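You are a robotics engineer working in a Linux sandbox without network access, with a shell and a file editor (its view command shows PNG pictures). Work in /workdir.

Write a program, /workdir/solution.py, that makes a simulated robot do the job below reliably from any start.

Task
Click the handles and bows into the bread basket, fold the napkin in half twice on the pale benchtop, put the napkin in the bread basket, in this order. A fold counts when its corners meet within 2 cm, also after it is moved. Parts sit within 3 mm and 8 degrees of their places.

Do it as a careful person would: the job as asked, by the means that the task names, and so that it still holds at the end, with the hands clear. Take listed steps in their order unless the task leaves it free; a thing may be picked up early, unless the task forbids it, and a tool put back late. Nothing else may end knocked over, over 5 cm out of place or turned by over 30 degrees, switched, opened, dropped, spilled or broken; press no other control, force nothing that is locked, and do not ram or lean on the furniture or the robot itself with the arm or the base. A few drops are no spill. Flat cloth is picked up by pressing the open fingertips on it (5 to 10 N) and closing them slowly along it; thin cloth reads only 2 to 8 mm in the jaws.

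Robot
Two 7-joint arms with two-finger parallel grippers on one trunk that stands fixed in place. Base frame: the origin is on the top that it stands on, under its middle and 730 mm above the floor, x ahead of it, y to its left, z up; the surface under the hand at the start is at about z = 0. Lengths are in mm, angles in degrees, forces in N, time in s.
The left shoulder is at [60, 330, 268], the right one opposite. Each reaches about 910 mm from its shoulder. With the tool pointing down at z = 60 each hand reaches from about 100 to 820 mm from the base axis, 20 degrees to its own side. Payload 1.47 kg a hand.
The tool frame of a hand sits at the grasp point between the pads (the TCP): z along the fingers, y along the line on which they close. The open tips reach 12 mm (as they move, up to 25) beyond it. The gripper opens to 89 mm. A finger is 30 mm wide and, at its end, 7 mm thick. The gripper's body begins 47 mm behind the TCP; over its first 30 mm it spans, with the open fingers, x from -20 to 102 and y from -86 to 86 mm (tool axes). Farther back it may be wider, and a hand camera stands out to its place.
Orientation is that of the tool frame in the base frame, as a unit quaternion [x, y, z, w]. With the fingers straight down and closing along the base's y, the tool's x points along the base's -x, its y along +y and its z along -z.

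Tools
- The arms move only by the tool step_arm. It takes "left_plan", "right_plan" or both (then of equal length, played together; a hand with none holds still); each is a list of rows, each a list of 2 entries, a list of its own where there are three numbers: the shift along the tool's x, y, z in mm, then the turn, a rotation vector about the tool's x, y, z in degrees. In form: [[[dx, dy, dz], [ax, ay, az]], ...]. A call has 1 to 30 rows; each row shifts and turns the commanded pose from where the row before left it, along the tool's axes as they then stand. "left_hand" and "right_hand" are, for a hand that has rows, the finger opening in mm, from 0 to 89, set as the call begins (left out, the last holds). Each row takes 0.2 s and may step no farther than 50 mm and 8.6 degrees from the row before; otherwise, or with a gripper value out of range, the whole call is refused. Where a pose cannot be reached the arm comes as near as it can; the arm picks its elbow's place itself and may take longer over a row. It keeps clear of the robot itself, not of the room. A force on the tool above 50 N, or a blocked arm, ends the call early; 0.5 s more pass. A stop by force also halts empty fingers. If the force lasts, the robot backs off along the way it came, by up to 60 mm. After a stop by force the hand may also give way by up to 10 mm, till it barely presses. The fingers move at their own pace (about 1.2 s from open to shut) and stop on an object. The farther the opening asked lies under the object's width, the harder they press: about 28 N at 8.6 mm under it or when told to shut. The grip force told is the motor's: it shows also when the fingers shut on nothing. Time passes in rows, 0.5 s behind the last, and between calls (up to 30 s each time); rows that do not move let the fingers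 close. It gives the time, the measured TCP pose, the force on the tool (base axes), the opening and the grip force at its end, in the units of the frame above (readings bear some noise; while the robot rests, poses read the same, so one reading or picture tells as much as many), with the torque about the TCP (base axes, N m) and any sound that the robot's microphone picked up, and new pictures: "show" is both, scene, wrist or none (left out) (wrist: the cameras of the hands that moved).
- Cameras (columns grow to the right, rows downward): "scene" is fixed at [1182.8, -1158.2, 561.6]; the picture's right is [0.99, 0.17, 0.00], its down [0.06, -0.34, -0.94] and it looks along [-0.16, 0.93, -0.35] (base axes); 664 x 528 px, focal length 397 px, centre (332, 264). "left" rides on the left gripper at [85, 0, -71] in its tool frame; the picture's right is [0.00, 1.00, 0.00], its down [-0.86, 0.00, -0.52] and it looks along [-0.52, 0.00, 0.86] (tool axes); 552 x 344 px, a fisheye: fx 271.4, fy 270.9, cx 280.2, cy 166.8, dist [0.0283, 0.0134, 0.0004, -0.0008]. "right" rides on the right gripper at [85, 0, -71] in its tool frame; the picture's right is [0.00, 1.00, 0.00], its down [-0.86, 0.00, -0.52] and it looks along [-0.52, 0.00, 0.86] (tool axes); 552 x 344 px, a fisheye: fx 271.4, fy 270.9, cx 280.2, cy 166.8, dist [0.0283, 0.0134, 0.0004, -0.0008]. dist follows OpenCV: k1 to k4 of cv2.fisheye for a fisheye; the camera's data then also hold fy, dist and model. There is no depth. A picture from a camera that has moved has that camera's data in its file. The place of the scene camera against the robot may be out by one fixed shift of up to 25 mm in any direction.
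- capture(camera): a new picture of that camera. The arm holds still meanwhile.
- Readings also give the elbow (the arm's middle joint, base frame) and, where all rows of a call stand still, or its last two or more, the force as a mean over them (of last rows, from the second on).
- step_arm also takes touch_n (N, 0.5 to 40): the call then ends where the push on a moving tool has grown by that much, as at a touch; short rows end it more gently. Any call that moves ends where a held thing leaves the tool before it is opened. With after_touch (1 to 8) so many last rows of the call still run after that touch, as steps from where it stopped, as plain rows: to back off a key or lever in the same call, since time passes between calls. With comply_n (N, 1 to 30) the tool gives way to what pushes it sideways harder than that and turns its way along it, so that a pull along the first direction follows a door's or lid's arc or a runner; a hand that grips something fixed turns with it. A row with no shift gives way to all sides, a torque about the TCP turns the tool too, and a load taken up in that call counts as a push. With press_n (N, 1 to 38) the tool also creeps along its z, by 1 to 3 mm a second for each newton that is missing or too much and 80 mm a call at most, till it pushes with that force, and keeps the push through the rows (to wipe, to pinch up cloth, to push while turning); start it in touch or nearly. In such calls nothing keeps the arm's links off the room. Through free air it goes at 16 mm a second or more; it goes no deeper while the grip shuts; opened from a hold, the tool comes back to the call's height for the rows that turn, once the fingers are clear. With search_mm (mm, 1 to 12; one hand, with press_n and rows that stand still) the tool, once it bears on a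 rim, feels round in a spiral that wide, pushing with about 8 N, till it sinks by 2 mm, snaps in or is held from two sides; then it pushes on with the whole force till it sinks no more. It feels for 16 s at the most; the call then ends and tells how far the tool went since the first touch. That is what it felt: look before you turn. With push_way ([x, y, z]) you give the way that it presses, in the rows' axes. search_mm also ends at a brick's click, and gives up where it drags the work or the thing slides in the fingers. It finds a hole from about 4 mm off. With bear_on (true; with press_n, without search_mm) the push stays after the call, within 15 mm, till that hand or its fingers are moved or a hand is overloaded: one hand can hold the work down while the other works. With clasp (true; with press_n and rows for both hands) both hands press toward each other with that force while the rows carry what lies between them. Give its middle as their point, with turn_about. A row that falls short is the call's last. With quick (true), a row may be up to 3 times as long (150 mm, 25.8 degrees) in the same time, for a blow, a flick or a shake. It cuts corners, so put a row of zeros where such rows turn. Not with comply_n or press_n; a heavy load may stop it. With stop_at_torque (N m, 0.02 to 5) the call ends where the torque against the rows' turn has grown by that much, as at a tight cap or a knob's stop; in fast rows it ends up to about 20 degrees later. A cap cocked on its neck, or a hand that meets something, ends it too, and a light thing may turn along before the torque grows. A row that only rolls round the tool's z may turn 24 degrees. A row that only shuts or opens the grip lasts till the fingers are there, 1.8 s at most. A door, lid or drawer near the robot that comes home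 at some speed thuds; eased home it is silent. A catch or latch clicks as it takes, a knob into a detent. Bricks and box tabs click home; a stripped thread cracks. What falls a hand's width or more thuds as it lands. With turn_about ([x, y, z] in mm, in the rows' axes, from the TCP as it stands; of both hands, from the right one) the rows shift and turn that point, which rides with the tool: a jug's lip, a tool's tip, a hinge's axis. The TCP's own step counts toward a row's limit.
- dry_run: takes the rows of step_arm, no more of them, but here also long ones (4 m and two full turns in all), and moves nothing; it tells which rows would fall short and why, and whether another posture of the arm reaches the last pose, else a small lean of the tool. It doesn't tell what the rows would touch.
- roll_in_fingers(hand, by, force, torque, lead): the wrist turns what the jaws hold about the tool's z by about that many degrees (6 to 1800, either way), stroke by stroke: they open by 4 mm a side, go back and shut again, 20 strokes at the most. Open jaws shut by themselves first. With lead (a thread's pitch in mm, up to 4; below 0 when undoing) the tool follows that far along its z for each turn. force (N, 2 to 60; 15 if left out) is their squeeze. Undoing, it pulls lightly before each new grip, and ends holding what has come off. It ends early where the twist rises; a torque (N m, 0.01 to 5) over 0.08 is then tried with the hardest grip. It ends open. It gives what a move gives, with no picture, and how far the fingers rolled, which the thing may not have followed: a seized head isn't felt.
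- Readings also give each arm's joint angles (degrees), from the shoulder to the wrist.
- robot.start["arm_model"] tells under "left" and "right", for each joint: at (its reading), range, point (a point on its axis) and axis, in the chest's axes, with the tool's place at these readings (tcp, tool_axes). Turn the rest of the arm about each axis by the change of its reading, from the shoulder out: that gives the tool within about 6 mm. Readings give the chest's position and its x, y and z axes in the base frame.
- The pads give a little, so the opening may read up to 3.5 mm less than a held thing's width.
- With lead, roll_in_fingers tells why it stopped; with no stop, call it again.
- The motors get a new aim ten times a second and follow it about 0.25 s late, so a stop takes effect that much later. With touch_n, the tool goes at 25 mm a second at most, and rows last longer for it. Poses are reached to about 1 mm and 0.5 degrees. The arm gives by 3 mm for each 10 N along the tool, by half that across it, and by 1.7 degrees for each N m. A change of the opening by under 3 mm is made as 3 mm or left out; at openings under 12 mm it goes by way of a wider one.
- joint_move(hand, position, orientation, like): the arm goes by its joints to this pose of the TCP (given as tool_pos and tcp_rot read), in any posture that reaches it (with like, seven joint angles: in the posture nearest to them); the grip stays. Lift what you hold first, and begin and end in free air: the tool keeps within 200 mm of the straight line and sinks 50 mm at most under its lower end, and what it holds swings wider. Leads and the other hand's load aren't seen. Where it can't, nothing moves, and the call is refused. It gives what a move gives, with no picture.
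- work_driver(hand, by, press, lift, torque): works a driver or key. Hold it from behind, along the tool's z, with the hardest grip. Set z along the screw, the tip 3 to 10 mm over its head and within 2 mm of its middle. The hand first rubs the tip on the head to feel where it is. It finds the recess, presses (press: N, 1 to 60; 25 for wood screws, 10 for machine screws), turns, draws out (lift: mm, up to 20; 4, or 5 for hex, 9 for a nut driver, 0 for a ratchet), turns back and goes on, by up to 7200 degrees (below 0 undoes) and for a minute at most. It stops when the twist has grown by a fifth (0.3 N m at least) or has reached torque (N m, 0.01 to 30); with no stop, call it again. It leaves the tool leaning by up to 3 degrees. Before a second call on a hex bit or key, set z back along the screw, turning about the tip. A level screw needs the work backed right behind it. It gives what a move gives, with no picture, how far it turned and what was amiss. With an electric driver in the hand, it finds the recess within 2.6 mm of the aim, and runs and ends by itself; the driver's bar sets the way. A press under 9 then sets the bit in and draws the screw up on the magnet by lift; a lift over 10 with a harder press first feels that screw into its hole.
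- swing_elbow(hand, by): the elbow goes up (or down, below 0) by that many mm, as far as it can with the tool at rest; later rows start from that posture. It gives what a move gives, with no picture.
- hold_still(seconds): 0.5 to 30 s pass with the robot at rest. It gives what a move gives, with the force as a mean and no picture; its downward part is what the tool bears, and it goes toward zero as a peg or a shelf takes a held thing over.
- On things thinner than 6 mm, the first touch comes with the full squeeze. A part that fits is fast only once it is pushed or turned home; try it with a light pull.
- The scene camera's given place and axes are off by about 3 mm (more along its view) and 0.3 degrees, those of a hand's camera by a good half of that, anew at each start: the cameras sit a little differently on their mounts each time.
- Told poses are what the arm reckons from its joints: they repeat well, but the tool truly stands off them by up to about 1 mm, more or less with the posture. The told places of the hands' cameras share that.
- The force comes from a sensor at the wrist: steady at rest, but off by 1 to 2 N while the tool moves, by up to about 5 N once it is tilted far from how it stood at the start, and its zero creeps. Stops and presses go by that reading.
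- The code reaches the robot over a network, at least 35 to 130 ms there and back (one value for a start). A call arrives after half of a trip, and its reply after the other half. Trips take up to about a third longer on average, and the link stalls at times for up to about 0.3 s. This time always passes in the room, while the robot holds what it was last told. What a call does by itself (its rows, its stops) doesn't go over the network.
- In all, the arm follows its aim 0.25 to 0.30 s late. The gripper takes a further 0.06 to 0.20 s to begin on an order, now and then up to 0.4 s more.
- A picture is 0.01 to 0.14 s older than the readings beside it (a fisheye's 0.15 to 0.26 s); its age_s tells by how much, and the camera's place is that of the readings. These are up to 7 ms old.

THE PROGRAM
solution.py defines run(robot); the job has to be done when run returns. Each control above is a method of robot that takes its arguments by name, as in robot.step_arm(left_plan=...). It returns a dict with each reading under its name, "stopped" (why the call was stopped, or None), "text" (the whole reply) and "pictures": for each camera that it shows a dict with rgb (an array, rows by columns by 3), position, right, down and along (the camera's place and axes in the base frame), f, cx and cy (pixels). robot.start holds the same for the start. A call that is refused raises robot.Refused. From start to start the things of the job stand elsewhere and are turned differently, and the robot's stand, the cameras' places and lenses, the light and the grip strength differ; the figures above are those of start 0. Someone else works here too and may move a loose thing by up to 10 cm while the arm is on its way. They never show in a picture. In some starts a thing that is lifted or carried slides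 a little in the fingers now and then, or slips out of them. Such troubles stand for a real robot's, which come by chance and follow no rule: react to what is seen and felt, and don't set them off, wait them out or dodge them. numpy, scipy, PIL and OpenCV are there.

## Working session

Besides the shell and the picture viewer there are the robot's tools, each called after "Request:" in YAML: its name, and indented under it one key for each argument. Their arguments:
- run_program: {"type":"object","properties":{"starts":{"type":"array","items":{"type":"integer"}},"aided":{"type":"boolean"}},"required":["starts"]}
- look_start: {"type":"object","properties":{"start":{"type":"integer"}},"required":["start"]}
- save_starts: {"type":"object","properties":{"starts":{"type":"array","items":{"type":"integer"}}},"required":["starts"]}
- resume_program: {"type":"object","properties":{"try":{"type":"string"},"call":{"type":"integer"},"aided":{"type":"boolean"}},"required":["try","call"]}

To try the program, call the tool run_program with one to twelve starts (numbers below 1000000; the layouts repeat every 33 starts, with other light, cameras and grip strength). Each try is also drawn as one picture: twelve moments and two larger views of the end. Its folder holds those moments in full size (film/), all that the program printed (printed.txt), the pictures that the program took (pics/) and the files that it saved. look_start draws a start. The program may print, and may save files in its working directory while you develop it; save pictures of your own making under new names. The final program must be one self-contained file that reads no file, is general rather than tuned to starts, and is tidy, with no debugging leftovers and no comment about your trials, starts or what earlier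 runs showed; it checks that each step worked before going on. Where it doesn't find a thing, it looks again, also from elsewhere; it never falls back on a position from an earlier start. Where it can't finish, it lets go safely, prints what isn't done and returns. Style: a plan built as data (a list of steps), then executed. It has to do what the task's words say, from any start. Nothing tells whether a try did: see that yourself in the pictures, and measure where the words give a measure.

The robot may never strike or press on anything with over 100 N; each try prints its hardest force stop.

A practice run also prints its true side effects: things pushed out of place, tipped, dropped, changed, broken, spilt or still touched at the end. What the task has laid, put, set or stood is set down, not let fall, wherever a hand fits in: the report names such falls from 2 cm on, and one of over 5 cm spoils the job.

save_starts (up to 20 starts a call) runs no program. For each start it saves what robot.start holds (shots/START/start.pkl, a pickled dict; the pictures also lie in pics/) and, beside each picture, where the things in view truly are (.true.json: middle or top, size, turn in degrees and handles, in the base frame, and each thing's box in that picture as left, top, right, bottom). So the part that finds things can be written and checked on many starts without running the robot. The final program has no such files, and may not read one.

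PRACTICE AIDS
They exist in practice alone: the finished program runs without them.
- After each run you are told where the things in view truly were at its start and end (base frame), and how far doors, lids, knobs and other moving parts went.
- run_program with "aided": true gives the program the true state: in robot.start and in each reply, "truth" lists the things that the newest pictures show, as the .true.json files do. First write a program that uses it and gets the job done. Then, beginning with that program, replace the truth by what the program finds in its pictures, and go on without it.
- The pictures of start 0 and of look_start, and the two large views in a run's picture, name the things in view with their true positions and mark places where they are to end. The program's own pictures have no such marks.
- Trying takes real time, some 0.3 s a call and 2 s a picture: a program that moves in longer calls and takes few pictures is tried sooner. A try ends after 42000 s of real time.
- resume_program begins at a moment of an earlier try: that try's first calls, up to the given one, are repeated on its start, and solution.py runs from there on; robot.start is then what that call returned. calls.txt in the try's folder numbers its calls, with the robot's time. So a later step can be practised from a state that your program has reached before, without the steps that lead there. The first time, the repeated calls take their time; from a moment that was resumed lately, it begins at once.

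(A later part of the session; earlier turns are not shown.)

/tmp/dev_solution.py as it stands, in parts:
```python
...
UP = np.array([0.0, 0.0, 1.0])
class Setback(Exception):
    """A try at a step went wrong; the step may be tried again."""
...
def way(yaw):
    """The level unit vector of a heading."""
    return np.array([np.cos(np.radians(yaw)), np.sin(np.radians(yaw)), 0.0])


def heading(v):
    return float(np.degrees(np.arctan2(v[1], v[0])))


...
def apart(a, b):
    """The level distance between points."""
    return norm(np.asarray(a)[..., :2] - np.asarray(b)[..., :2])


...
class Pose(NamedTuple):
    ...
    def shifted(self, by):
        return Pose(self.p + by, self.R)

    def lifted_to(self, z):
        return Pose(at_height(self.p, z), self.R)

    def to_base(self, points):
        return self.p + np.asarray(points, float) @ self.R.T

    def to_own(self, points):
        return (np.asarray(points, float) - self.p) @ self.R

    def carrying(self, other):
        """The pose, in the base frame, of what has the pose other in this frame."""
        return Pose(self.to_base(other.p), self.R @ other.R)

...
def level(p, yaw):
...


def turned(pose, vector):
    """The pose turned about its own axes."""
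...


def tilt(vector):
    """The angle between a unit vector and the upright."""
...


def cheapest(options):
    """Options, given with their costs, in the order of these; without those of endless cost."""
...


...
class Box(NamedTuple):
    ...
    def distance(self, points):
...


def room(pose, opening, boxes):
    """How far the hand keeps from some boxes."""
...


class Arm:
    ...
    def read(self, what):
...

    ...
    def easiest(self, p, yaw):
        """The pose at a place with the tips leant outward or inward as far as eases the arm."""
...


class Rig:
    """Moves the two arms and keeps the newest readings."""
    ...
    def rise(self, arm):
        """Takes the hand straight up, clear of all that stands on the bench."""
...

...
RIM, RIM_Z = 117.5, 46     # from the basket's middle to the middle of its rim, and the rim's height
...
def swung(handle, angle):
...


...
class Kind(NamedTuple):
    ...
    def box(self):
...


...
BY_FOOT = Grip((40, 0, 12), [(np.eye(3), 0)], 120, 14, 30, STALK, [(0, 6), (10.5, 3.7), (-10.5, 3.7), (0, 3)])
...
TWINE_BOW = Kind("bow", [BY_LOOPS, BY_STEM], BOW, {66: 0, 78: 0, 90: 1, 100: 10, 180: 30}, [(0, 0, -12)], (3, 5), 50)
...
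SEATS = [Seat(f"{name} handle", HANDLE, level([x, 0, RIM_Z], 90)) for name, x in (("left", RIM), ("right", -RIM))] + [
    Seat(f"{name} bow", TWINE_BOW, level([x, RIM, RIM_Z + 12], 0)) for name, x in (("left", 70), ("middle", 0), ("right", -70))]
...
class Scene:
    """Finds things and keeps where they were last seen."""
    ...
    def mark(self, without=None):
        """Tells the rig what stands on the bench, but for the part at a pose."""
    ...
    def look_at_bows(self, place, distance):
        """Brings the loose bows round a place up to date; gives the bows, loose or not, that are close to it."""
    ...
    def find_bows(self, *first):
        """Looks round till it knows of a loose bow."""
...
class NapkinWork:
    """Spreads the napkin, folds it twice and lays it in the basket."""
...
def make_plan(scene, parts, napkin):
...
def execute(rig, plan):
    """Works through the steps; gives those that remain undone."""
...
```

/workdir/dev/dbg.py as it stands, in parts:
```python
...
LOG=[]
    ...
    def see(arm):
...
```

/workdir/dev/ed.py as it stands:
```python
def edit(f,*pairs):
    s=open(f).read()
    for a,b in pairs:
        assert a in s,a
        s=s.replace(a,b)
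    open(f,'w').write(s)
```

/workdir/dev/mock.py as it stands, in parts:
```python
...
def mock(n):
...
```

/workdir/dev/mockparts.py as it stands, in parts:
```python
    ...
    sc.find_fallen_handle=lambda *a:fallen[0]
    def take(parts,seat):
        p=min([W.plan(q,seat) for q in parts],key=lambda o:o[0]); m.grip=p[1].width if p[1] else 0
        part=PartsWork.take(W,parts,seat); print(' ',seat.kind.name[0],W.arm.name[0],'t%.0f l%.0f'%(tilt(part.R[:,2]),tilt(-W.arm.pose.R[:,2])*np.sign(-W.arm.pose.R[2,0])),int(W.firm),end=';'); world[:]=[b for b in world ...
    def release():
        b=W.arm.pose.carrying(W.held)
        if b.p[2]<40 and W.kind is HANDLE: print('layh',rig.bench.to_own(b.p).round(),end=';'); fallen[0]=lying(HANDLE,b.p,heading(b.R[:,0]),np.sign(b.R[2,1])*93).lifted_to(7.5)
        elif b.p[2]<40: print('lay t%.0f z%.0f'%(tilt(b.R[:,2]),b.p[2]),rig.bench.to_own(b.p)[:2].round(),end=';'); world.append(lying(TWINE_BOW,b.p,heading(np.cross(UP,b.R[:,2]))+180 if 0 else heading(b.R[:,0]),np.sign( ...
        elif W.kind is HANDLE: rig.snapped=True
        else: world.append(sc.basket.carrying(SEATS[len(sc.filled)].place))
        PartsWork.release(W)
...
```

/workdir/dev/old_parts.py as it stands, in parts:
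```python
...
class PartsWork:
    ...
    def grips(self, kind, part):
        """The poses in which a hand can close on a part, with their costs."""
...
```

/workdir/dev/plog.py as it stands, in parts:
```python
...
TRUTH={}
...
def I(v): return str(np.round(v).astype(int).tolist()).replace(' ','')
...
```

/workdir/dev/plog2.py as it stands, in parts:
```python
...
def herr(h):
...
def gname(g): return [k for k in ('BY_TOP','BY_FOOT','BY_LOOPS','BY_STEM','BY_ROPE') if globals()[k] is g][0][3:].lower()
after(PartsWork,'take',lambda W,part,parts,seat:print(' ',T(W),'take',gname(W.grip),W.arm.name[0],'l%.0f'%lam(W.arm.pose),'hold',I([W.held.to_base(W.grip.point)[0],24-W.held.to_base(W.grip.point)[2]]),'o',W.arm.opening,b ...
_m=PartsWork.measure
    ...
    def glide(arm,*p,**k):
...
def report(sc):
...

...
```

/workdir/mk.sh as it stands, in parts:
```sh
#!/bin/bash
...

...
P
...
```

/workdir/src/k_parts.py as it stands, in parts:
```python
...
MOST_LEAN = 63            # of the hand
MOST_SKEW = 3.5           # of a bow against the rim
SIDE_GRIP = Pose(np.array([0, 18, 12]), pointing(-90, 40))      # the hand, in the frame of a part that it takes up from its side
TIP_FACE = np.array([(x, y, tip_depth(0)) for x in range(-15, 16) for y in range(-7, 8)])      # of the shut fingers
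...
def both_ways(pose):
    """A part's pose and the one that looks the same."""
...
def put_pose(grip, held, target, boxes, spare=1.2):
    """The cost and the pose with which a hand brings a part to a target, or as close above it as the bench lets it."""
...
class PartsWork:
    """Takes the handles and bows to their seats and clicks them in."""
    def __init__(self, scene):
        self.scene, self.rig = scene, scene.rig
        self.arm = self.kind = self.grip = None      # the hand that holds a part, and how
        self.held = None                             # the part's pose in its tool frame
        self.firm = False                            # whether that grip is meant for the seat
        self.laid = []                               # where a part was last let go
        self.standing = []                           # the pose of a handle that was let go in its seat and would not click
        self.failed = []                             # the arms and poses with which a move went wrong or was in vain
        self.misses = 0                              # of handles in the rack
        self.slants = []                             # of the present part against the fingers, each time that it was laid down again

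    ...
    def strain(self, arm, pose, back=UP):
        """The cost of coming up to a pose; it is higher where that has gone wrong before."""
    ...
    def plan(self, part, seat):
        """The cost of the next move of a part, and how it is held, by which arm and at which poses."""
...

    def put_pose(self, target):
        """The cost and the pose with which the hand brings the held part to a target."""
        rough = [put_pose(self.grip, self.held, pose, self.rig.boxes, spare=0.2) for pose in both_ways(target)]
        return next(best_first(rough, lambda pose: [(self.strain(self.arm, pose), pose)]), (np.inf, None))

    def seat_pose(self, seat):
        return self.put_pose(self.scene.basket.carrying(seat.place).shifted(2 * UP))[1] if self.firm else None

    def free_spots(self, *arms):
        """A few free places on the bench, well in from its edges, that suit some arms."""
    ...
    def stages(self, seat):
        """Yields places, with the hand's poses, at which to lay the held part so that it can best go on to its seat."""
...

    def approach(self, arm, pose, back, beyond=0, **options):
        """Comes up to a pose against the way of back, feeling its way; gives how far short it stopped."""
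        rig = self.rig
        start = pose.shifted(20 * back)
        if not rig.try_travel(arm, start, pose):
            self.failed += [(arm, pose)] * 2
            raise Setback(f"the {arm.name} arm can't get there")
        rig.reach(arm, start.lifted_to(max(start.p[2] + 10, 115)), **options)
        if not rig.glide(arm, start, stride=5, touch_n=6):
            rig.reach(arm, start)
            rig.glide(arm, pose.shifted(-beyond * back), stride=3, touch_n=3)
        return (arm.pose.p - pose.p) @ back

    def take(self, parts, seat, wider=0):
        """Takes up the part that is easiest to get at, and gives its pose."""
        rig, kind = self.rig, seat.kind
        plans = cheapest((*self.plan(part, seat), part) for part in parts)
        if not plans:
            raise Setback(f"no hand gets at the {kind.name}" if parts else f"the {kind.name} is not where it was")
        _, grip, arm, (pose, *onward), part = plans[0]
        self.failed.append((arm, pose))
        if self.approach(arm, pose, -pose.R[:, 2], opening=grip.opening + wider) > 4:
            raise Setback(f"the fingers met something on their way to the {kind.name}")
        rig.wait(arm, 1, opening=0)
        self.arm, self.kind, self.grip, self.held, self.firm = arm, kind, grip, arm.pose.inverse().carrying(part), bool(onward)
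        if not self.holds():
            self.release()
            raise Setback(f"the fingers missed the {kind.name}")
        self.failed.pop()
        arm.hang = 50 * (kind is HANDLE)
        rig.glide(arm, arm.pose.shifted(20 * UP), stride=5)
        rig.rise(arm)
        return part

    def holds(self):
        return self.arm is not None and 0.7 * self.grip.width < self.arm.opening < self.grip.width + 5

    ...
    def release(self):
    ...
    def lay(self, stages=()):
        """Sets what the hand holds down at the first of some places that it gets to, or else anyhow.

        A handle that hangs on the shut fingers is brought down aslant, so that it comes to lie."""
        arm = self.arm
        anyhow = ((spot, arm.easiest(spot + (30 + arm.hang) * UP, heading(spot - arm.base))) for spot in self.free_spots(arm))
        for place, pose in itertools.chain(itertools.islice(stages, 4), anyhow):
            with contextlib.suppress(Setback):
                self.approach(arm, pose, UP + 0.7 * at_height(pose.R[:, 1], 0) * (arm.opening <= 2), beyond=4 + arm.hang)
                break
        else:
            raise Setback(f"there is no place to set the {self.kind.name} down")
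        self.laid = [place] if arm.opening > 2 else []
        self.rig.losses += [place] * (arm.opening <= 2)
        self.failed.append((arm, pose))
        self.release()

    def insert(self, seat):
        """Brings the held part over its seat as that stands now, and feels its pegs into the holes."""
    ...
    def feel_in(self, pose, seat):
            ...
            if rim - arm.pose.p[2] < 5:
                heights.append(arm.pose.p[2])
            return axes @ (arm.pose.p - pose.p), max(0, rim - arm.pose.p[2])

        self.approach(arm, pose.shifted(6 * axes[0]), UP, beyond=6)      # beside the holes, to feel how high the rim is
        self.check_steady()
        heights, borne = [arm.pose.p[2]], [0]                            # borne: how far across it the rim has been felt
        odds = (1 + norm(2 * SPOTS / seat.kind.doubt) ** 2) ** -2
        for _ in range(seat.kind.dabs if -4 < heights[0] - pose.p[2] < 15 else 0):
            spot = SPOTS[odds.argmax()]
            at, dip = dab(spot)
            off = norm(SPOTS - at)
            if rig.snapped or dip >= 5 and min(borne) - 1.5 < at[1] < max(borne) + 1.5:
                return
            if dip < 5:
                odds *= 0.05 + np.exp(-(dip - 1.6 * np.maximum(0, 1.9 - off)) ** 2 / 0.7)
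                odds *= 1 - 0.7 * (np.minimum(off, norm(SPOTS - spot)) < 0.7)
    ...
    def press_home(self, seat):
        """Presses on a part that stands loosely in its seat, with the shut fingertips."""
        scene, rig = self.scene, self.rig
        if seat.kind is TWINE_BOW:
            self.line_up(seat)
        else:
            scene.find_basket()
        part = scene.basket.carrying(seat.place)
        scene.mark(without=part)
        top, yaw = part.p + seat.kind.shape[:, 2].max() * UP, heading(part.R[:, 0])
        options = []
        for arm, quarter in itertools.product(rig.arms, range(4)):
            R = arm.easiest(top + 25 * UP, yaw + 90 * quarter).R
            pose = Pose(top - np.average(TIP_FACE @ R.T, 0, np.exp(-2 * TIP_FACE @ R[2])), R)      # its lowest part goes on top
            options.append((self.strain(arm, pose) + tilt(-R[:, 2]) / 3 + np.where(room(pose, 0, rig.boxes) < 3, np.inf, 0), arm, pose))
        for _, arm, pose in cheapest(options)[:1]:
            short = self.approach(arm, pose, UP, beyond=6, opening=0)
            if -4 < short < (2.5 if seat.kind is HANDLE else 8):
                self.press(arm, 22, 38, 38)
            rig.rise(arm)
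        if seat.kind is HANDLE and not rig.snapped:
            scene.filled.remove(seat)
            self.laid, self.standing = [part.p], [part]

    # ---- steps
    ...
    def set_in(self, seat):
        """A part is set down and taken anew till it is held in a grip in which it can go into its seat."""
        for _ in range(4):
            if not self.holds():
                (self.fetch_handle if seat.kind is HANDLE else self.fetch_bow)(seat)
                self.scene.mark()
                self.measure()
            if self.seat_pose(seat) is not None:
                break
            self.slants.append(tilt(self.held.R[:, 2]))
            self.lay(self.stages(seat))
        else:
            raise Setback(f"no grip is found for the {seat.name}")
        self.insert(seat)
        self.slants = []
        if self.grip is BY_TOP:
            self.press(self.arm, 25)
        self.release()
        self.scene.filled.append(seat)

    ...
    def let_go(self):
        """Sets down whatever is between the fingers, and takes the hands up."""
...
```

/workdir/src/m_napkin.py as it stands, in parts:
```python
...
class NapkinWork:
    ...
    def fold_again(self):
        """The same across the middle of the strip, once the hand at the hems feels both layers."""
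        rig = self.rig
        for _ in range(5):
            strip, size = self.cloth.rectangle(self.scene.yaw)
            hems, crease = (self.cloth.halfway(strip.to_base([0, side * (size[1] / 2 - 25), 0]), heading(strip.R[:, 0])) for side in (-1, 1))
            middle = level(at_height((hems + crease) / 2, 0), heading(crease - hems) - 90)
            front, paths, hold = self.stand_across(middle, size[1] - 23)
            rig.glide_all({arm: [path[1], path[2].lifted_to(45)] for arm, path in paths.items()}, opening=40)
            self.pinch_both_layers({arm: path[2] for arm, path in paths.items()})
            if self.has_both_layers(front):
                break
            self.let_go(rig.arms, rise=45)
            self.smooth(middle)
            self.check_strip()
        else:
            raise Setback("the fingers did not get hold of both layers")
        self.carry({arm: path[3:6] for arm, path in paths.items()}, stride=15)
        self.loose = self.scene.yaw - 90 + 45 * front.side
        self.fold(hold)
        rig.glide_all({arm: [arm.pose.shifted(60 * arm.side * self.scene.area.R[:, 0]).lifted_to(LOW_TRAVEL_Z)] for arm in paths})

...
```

```bash
cd /workdir && grep -A9 "^done: click in the right handle" runs/119_start117/log.txt | cut -c1-170;  for f in runs/107*/log.txt runs/119*/log.txt runs/12[15]*/log.txt; do echo $(sed -n '/^done: click in the right handle/,/^done: click in the left bow/p' $f | grep -E "^   see .*Y|approach|pressed 38" | tail -3 | sed -E "s/.*\['(t\S+).* (y-?[0-9]+ Y-?[0-9]+).*/\1\2/; s/.*pressed.*(True|False).*//; s/approach //; s/short //" | tr '\n' ' ') $(grep -o -E "\[(69|7[0-9]),11[0-9],49\]y-?[0-9]*" $f | sed 's/.*y/=>/'); done | grep "=>" | tr '\n' ';' | fold -w 200
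```

```text
done: click in the right handle
   see []
  273 take loops r l-9 hold [-1,-2] o 37.3 t93(90) d[2.3,0.9,0.5] y-1 
   measure [-1.0,0.3,-1.3] t93(90) d[0.3,-1.3,-1.2] y-2 
   !! step_arm 287.4 stopped in row 9 (right hand): the force on the tool passed its limit at 50 N (the readings are from after the stop); the commanded pose is now the m
    approach l-22 short 1.1 t78
   laid [-520,240]
  323 take loops r l-50 hold [-6,1] o 38.4 t90(90) d[0.8,-0.2,1.6] y-1 firm
   measure [-1.0,-0.6,-0.9] t91(90) d[-1.0,-0.4,1.1] y0 firm
   measure [0.4,0.1,0.6] t61(58) d[-0.1,0.1,1.3] y0 firm
t7(0)y1 Y0 l0 -1.4 =>0;t0(0)y0 Y0 l14 -0.9 =>1;t0(0)y2 Y-1 l28 -1.1 =>-1;t0(0)y0 Y0 l14 0.2 =>0;t0(0)y1 Y0 l14 -0.1 =>0;t0(0)y0 Y0 l0 -0.9 =>0;t0(0)y-1 Y0 l28 -1.9 =>0;t0(0)y1 Y-2 l0 -0.4 =>-2;t10(0)y
0 Y-1 l0 -0.7 =>0;t8(0)y0 Y1 l14 -1.0 =>2;t101(0)y-3 Y-4 l-14 -0.7 =>-10;t7(0)y0 Y-2 l14 -0.3 =>-2;t0(0)y1 Y1 l28 -1.6 =>1;t0(0)y0 Y0 l0 -0.7 =>0;t0(0)y-2 Y0 l0 -0.7 =>0;t0(0)y1 Y1 l-14 -0.2 =>1;t0(0)
y-0 Y0 l-14 -0.2 =>0;t14(0)y0 Y0 l0 -0.8 =>0;t0(0)y1 Y-1 l14 -1.5 =>-1;t0(0)y-2 Y0 l-14 -0.8 =>0;t0(0)y3 Y1 l28 -1.0 =>1;t0(0)y0 Y0 l0 -1.4 =>0;t0(0)y0 Y1 l0 -1.0 =>1;t0(0)y0 Y0 l-14 -0.9 =>-2;t0(0)y1
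 Y0 l28 -0.8 =>-1;t0(0)y-3 Y0 l28 -1.6 =>1;t9(0)y1 Y0 l0 -0.8 =>0;t0(0)y1 Y1 l-14 -0.5 =>1;t0(0)y-0 Y-1 l0 -1.2 =>-1;t9(11)y-0 Y-2 l14 -0.9 =>-2;t0(0)y2 Y-1 l28 -1.1 =>-1;t12(0)y-0 Y-1 l0 -0.9 =>-1;
```

```bash
cd /workdir && python3 - <<'E'
exec(open('dev/ed.py').read())
edit('src/k_parts.py',
('MOST_SKEW = 3.5 ','MOST_SKEW = 4.5 '),
('# the pose of a handle that was let go in its seat and would not click','# the pose of a handle that stands loosely at its seat'),
('''    def put_pose(self, target):
        """The cost and the pose with which the hand brings the held part to a target."""
        rough = [put_pose(self.grip, self.held, pose, self.rig.boxes, spare=0.2) for pose in both_ways(target)]
''','''    def put_pose(self, target, swings=(0,)):
        """The cost and the pose with which the hand brings the held part to a target."""
        rough = [put_pose(self.grip, self.held, swung(pose, angle), self.rig.boxes, spare=0.2) for pose in both_ways(target) for angle in swings]
'''),
('''        return self.put_pose(self.scene.basket.carrying(seat.place).shifted(2 * UP))[1] if self.firm else None
''','''        """Of a handle that is held by a foot, only that foot goes to its hole; the other one passes beside the rim."""
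        swings = (16, -16) if self.grip is BY_FOOT else (0,)
        return self.put_pose(self.scene.basket.carrying(seat.place).shifted(2 * UP), swings)[1] if self.firm else None

    def fingertip_poses(self, p, yaw):
        """The arms and poses with which the lowest part of the shut fingertips can be set on a point, the handiest first."""
        options = []
        for arm, quarter in itertools.product(self.rig.arms, range(4)):
            R = arm.easiest(p + 25 * UP, yaw + 90 * quarter).R
            pose = Pose(p - np.average(TIP_FACE @ R.T, 0, np.exp(-2 * TIP_FACE @ R[2])), R)
            if room(pose, 0, self.rig.boxes) > 3:
                options.append((self.strain(arm, pose) + tilt(-R[:, 2]) / 3, arm, pose))
        return [option for _, *option in cheapest(options)]
'''),
('''        if not plans:
            raise Setback(f"no hand gets at the {kind.name}" if parts else f"the {kind.name} is not where it was")
''','''        if not parts:
            raise Setback(f"the {kind.name} is not where it was")
        if not plans:
            self.draw_free(parts[0], kind)
            raise Setback(f"no hand gets at the {kind.name}")
'''),
('''    def holds(self):''','''    def draw_free(self, part, kind):
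        """Draws a part that lies too close to something into the open, under the shut fingertips."""
        rig, top = self.rig, part.to_base(kind.grips[0].point) + 8 * UP
        walls = [box for box in rig.boxes if box.pose.p[2] + box.half[2] > part.p[2]]

        def freedom(shift):
            way_there = top + np.outer((0.3, 0.6, 1), shift)
            return np.min([box.distance(way_there) for box in walls], 0).clip(None, 70).sum() - apart(top + shift, goal) / 3

        for arm, pose in self.fingertip_poses(top, self.scene.yaw)[:1] if top[2] < RIM_Z else ():
            goal = self.free_spots(arm)[0]
            shift = max((45 * way(yaw) for yaw in range(0, 360, 15)), key=freedom)
            if self.approach(arm, pose, UP, beyond=12, opening=0) < 15:
                rig.glide(arm, arm.pose.shifted(shift), stride=3, press_n=4)
                self.laid = [part.p + shift / 2]
            rig.rise(arm)

    def holds(self):'''),
('heights[0] - pose.p[2] < 15 else 0','heights[0] - pose.p[2] < 17 else 0'),
('''        top, yaw = part.p + seat.kind.shape[:, 2].max() * UP, heading(part.R[:, 0])
        options = []
        for arm, quarter in itertools.product(rig.arms, range(4)):
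            R = arm.easiest(top + 25 * UP, yaw + 90 * quarter).R
            pose = Pose(top - np.average(TIP_FACE @ R.T, 0, np.exp(-2 * TIP_FACE @ R[2])), R)      # its lowest part goes on top
            options.append((self.strain(arm, pose) + tilt(-R[:, 2]) / 3 + np.where(room(pose, 0, rig.boxes) < 3, np.inf, 0), arm, pose))
        for _, arm, pose in cheapest(options)[:1]:
''','''        for arm, pose in self.fingertip_poses(part.p + seat.kind.shape[:, 2].max() * UP, heading(part.R[:, 0]))[:1]:
'''),
('''        A handle that hangs on the shut fingers is brought down aslant, so that it comes to lie."""
        arm = self.arm
        anyhow = ((spot, arm.easiest(spot + (30 + arm.hang) * UP, heading(spot - arm.base))) for spot in self.free_spots(arm))
''','''        A handle that hangs on the shut fingers is brought down aslant, so that it comes to lie."""
        arm = self.arm
        anyhow = ((spot, turned(arm.easiest(spot + (34 + arm.hang) * UP, heading(spot - arm.base)), [-14, 0, 0])) for spot in self.free_spots(arm))
'''),
('''        for _ in range(4):
            if not self.holds():''','''        for _ in range(5):
            if not self.holds():'''),
('''            if self.seat_pose(seat) is not None:
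                break
            self.slants.append(tilt(self.held.R[:, 2]))
            self.lay(self.stages(seat))
        else:
            raise Setback(f"no grip is found for the {seat.name}")
        self.insert(seat)
        self.slants = []
''','''            if self.seat_pose(seat) is None:
                self.slants.append(tilt(self.held.R[:, 2]))
                self.lay(self.stages(seat))
                continue
            self.insert(seat)
            self.slants = []
            if self.grip is not BY_FOOT:
                break
            self.leave_standing(self.arm.pose.carrying(self.held).lifted_to(RIM_Z + 2))
            self.release()
        else:
            raise Setback(f"no grip is found for the {seat.name}")
'''),
('''            self.laid, self.standing = [part.p], [part]
''','''            self.leave_standing(part)

    def leave_standing(self, handle):
        self.laid, self.standing = [handle.p], [handle]
'''))
E
cat > dev/p6.py <<'E'
_so=swing_of
def swing_of(v,h):
    a=_so(v,h)
    try:
        if a or len(LOG)%6==0: print('    swing',a,herr(h))
    except Exception as e: print('logerr swing',repr(e))
    return a
@logged
def run(robot):
    rig=Rig(robot); sc=Scene(rig); W=PartsWork(sc); N=NapkinWork(sc); plan=make_plan(sc,W,N); LIMIT[0]=1000; done=set(); fh=W.fetch_handle
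    def fetch(seat):
        st=bool(W.standing)
        if st: rig.see(min(rig.arms,key=lambda a:a.parked)); print('  STANDING',herr(W.standing[0]))
        fh(seat)
        if seat.name not in done:
            done.add(seat.name); W.firm=False
            if len(done)==2: sc.mark(); W.lay(); rig.losses+=W.laid; W.laid=[]; raise Setback('test: anyhow')
    W.fetch_handle=fetch
    try:
        execute(rig,plan[:3]); report(sc); sc.find_bows()
        for b in list(sc.bows):
            sc.mark(without=b); W.laid=[]; t0=min(TRUTH['twine bow'],key=lambda t:apart(t['centre'],b.p))
            with contextlib.suppress(Setback):
                W.draw_free(b,TWINE_BOW)
                if W.laid:
                    sc.look_at_bows(W.laid[0],200); t1=min(TRUTH['twine bow'],key=lambda t:apart(t['centre'],W.laid[0]))
                    print('DRAWN',I(2*(W.laid[0]-b.p)),I(np.array(t1['centre'])-t0['centre']),t0['tilt'],t1['tilt'])
    except TimeoutError: print('PARTS TIMEOUT'); W.let_go()
E
./mk.sh dev/dbg.py dev/plog.py dev/plog2.py dev/p6.py
sed -i 's/def take(parts,seat):/def take(parts,seat,**k):/; s/elif W.kind is HANDLE: rig.snapped=True/elif W.kind is HANDLE: rig.snapped=W.grip is BY_TOP/' dev/mockparts.py; sed -i "s/after(PartsWork,'take',lambda W,part,parts,seat:/after(PartsWork,'take',lambda W,part,parts,seat,**k:/" dev/plog.py; ./mk.sh dev/dbg.py dev/plog.py dev/plog2.py dev/p6.py
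(python3 dev/mockparts.py 0 4 17 > /tmp/a.txt 2>&1 &  python3 dev/mockparts.py 14 18 20 > /tmp/b.txt 2>&1; wait); cut -c1-300 /tmp/a.txt /tmp/b.txt
cat > /tmp/df.py <<'E'
exec(open('/workdir/dev/mock.py').read())
m,rig,ts=mock(4); sc=Scene(rig); sc.board,sc.basket=ts.board,ts.basket; sc.filled=SEATS[:4]; sc.racked=[]; W=PartsWork(sc); m.grip=0
for p in ([-152,-93,9],[-90,90,13],[0,-140,9]):
    b=sc.basket.carrying(level(p,-17)); sc.mark(); W.laid=[]; W.draw_free(b,TWINE_BOW); print(W.laid and sc.basket.to_own(W.laid[0]))
E
python3 /tmp/df.py
```

```text
checked
checked
  h r t0 l40 1;   h r t93 l-43 1;layh [-120.  210.    9.];  h r t93 l-3 0;layh [-160.  330.    9.];  h r t93 l7 0;layh [-160.  330.    9.];  h l t93 l-13 0;layh [-120.  250.    9.];   MOCK unreachable left [-153.  218.  190.]    MOCK unreachable left [-153.  218.  190.]   h r t93 l-53 1;layh [-160. 
  h r t0 l0 1;   h r t93 l-53 1;layh [120. 210.   9.];  h l t93 l-43 1;layh [-120.  130.    9.];  h l t93 l-3 0;layh [-160.  290.    9.];  h l t93 l-7 0;layh [-160.  290.    9.];  h l t93 l13 0;layh [-120.  130.    9.];setback (click in the right handle): no grip is found for the right handle   h r 
  h l t0 l0 1;   h l t93 l-43 1;layh [-360.  250.    9.];  h l t93 l-53 1;layh [-360.  250.    9.];  h l t93 l-3 0;layh [-360.  250.    9.];  h l t93 l-7 0;layh [-360.  250.    9.];  h l t93 l13 0;layh [-360.  250.    9.];setback (click in the right handle): no grip is found for the right handle   h
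  h r t0 l0 1;   h r t93 l-43 1;layh [ 80. 130.   9.];  h l t93 l-53 1;layh [-40. 130.   9.];  h l t93 l-3 0;layh [ 80. 130.   9.];  h l t93 l7 0;layh [ 80. 130.   9.];  h r t93 l-13 0;layh [ 80. 130.   9.];setback (click in the right handle): no grip is found for the right handle   h l t93 l17 0;la
  h r t0 l0 1;   h r t93 l-43 1;layh [ 80. 130.   9.];  h r t93 l-53 1;layh [ 80. 130.   9.];  h l t93 l-3 0;layh [ 80. 130.   9.];  h l t93 l-7 0;layh [ 80. 130.   9.];  h l t93 l13 0;layh [ 80. 130.   9.];setback (click in the right handle): no grip is found for the right handle   h l t93 l17 0;la
  h r t0 l20 1;   h r t93 l-53 1;layh [120. 210.   9.];  h l t93 l-43 1;layh [-160.  250.    9.];  h l t93 l-3 0;layh [-160.  250.    9.];  h l t93 l-7 0;layh [-160.  250.    9.];  h l t93 l13 0;layh [-160.  250.    9.];setback (click in the right handle): no grip is found for the right handle   h l
[-173.7  -87.2    9. ]
[-74.1  74.1  13. ]
[  -5.8 -161.7    9. ]
```

```bash
cd /workdir && ls && wc -l src/*.py && cat mk.sh
```

```text
__pycache__
cam.py
dev
last.sh
lp.sh
mk.sh
mont.py
nl.sh
pics
pio.py
runs
sh.sh
shots
solution.py
src
start0
sum.sh
tab.py
v
x2.sh
x3.sh
    14 src/a_head.py
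   113 src/b_geom.py
   419 src/c_arm.py
   105 src/d_view.py
   164 src/e_napsee.py
    86 src/f_things.py
   150 src/g_bow.py
   227 src/h_scene.py
   462 src/k_parts.py
   612 src/m_napkin.py
    45 src/x_steps.py
     8 src/z_run.py
  2405 total
#!/bin/bash
# dev build: /tmp/dev_solution.py = flat (for mocks); solution.py = real program + dev code that runs only when aided/resumed (or FORCE=1)
cd /workdir; cat src/[a-y]_*.py "$@" > solution.py; python3 -m py_compile solution.py
python3 dev/undef.py | grep -v -E "UNDEFINED N_|DUPLICATE (BENCH_EDGES|LOOP)|SHADOWED"; cp solution.py /tmp/dev_solution.py
python3 - "$@" <<'P'
import sys,glob,os
real=''.join(open(f).read() for f in sorted(glob.glob('src/*.py')))
dev=''.join(open(f).read() for f in sys.argv[1:])
if dev: real+=f'''

DEV={dev!r}
plain_run=run
def run(robot):
    if {not os.environ.get("FORCE")} and "truth" not in robot.start and robot.start.get("t",1)<0.5: return plain_run(robot)
    exec(compile(DEV,"dev","exec"),globals()); return globals()["run"](robot)
'''
open('solution.py','w').write(real)
P
python3 -m py_compile solution.py
```

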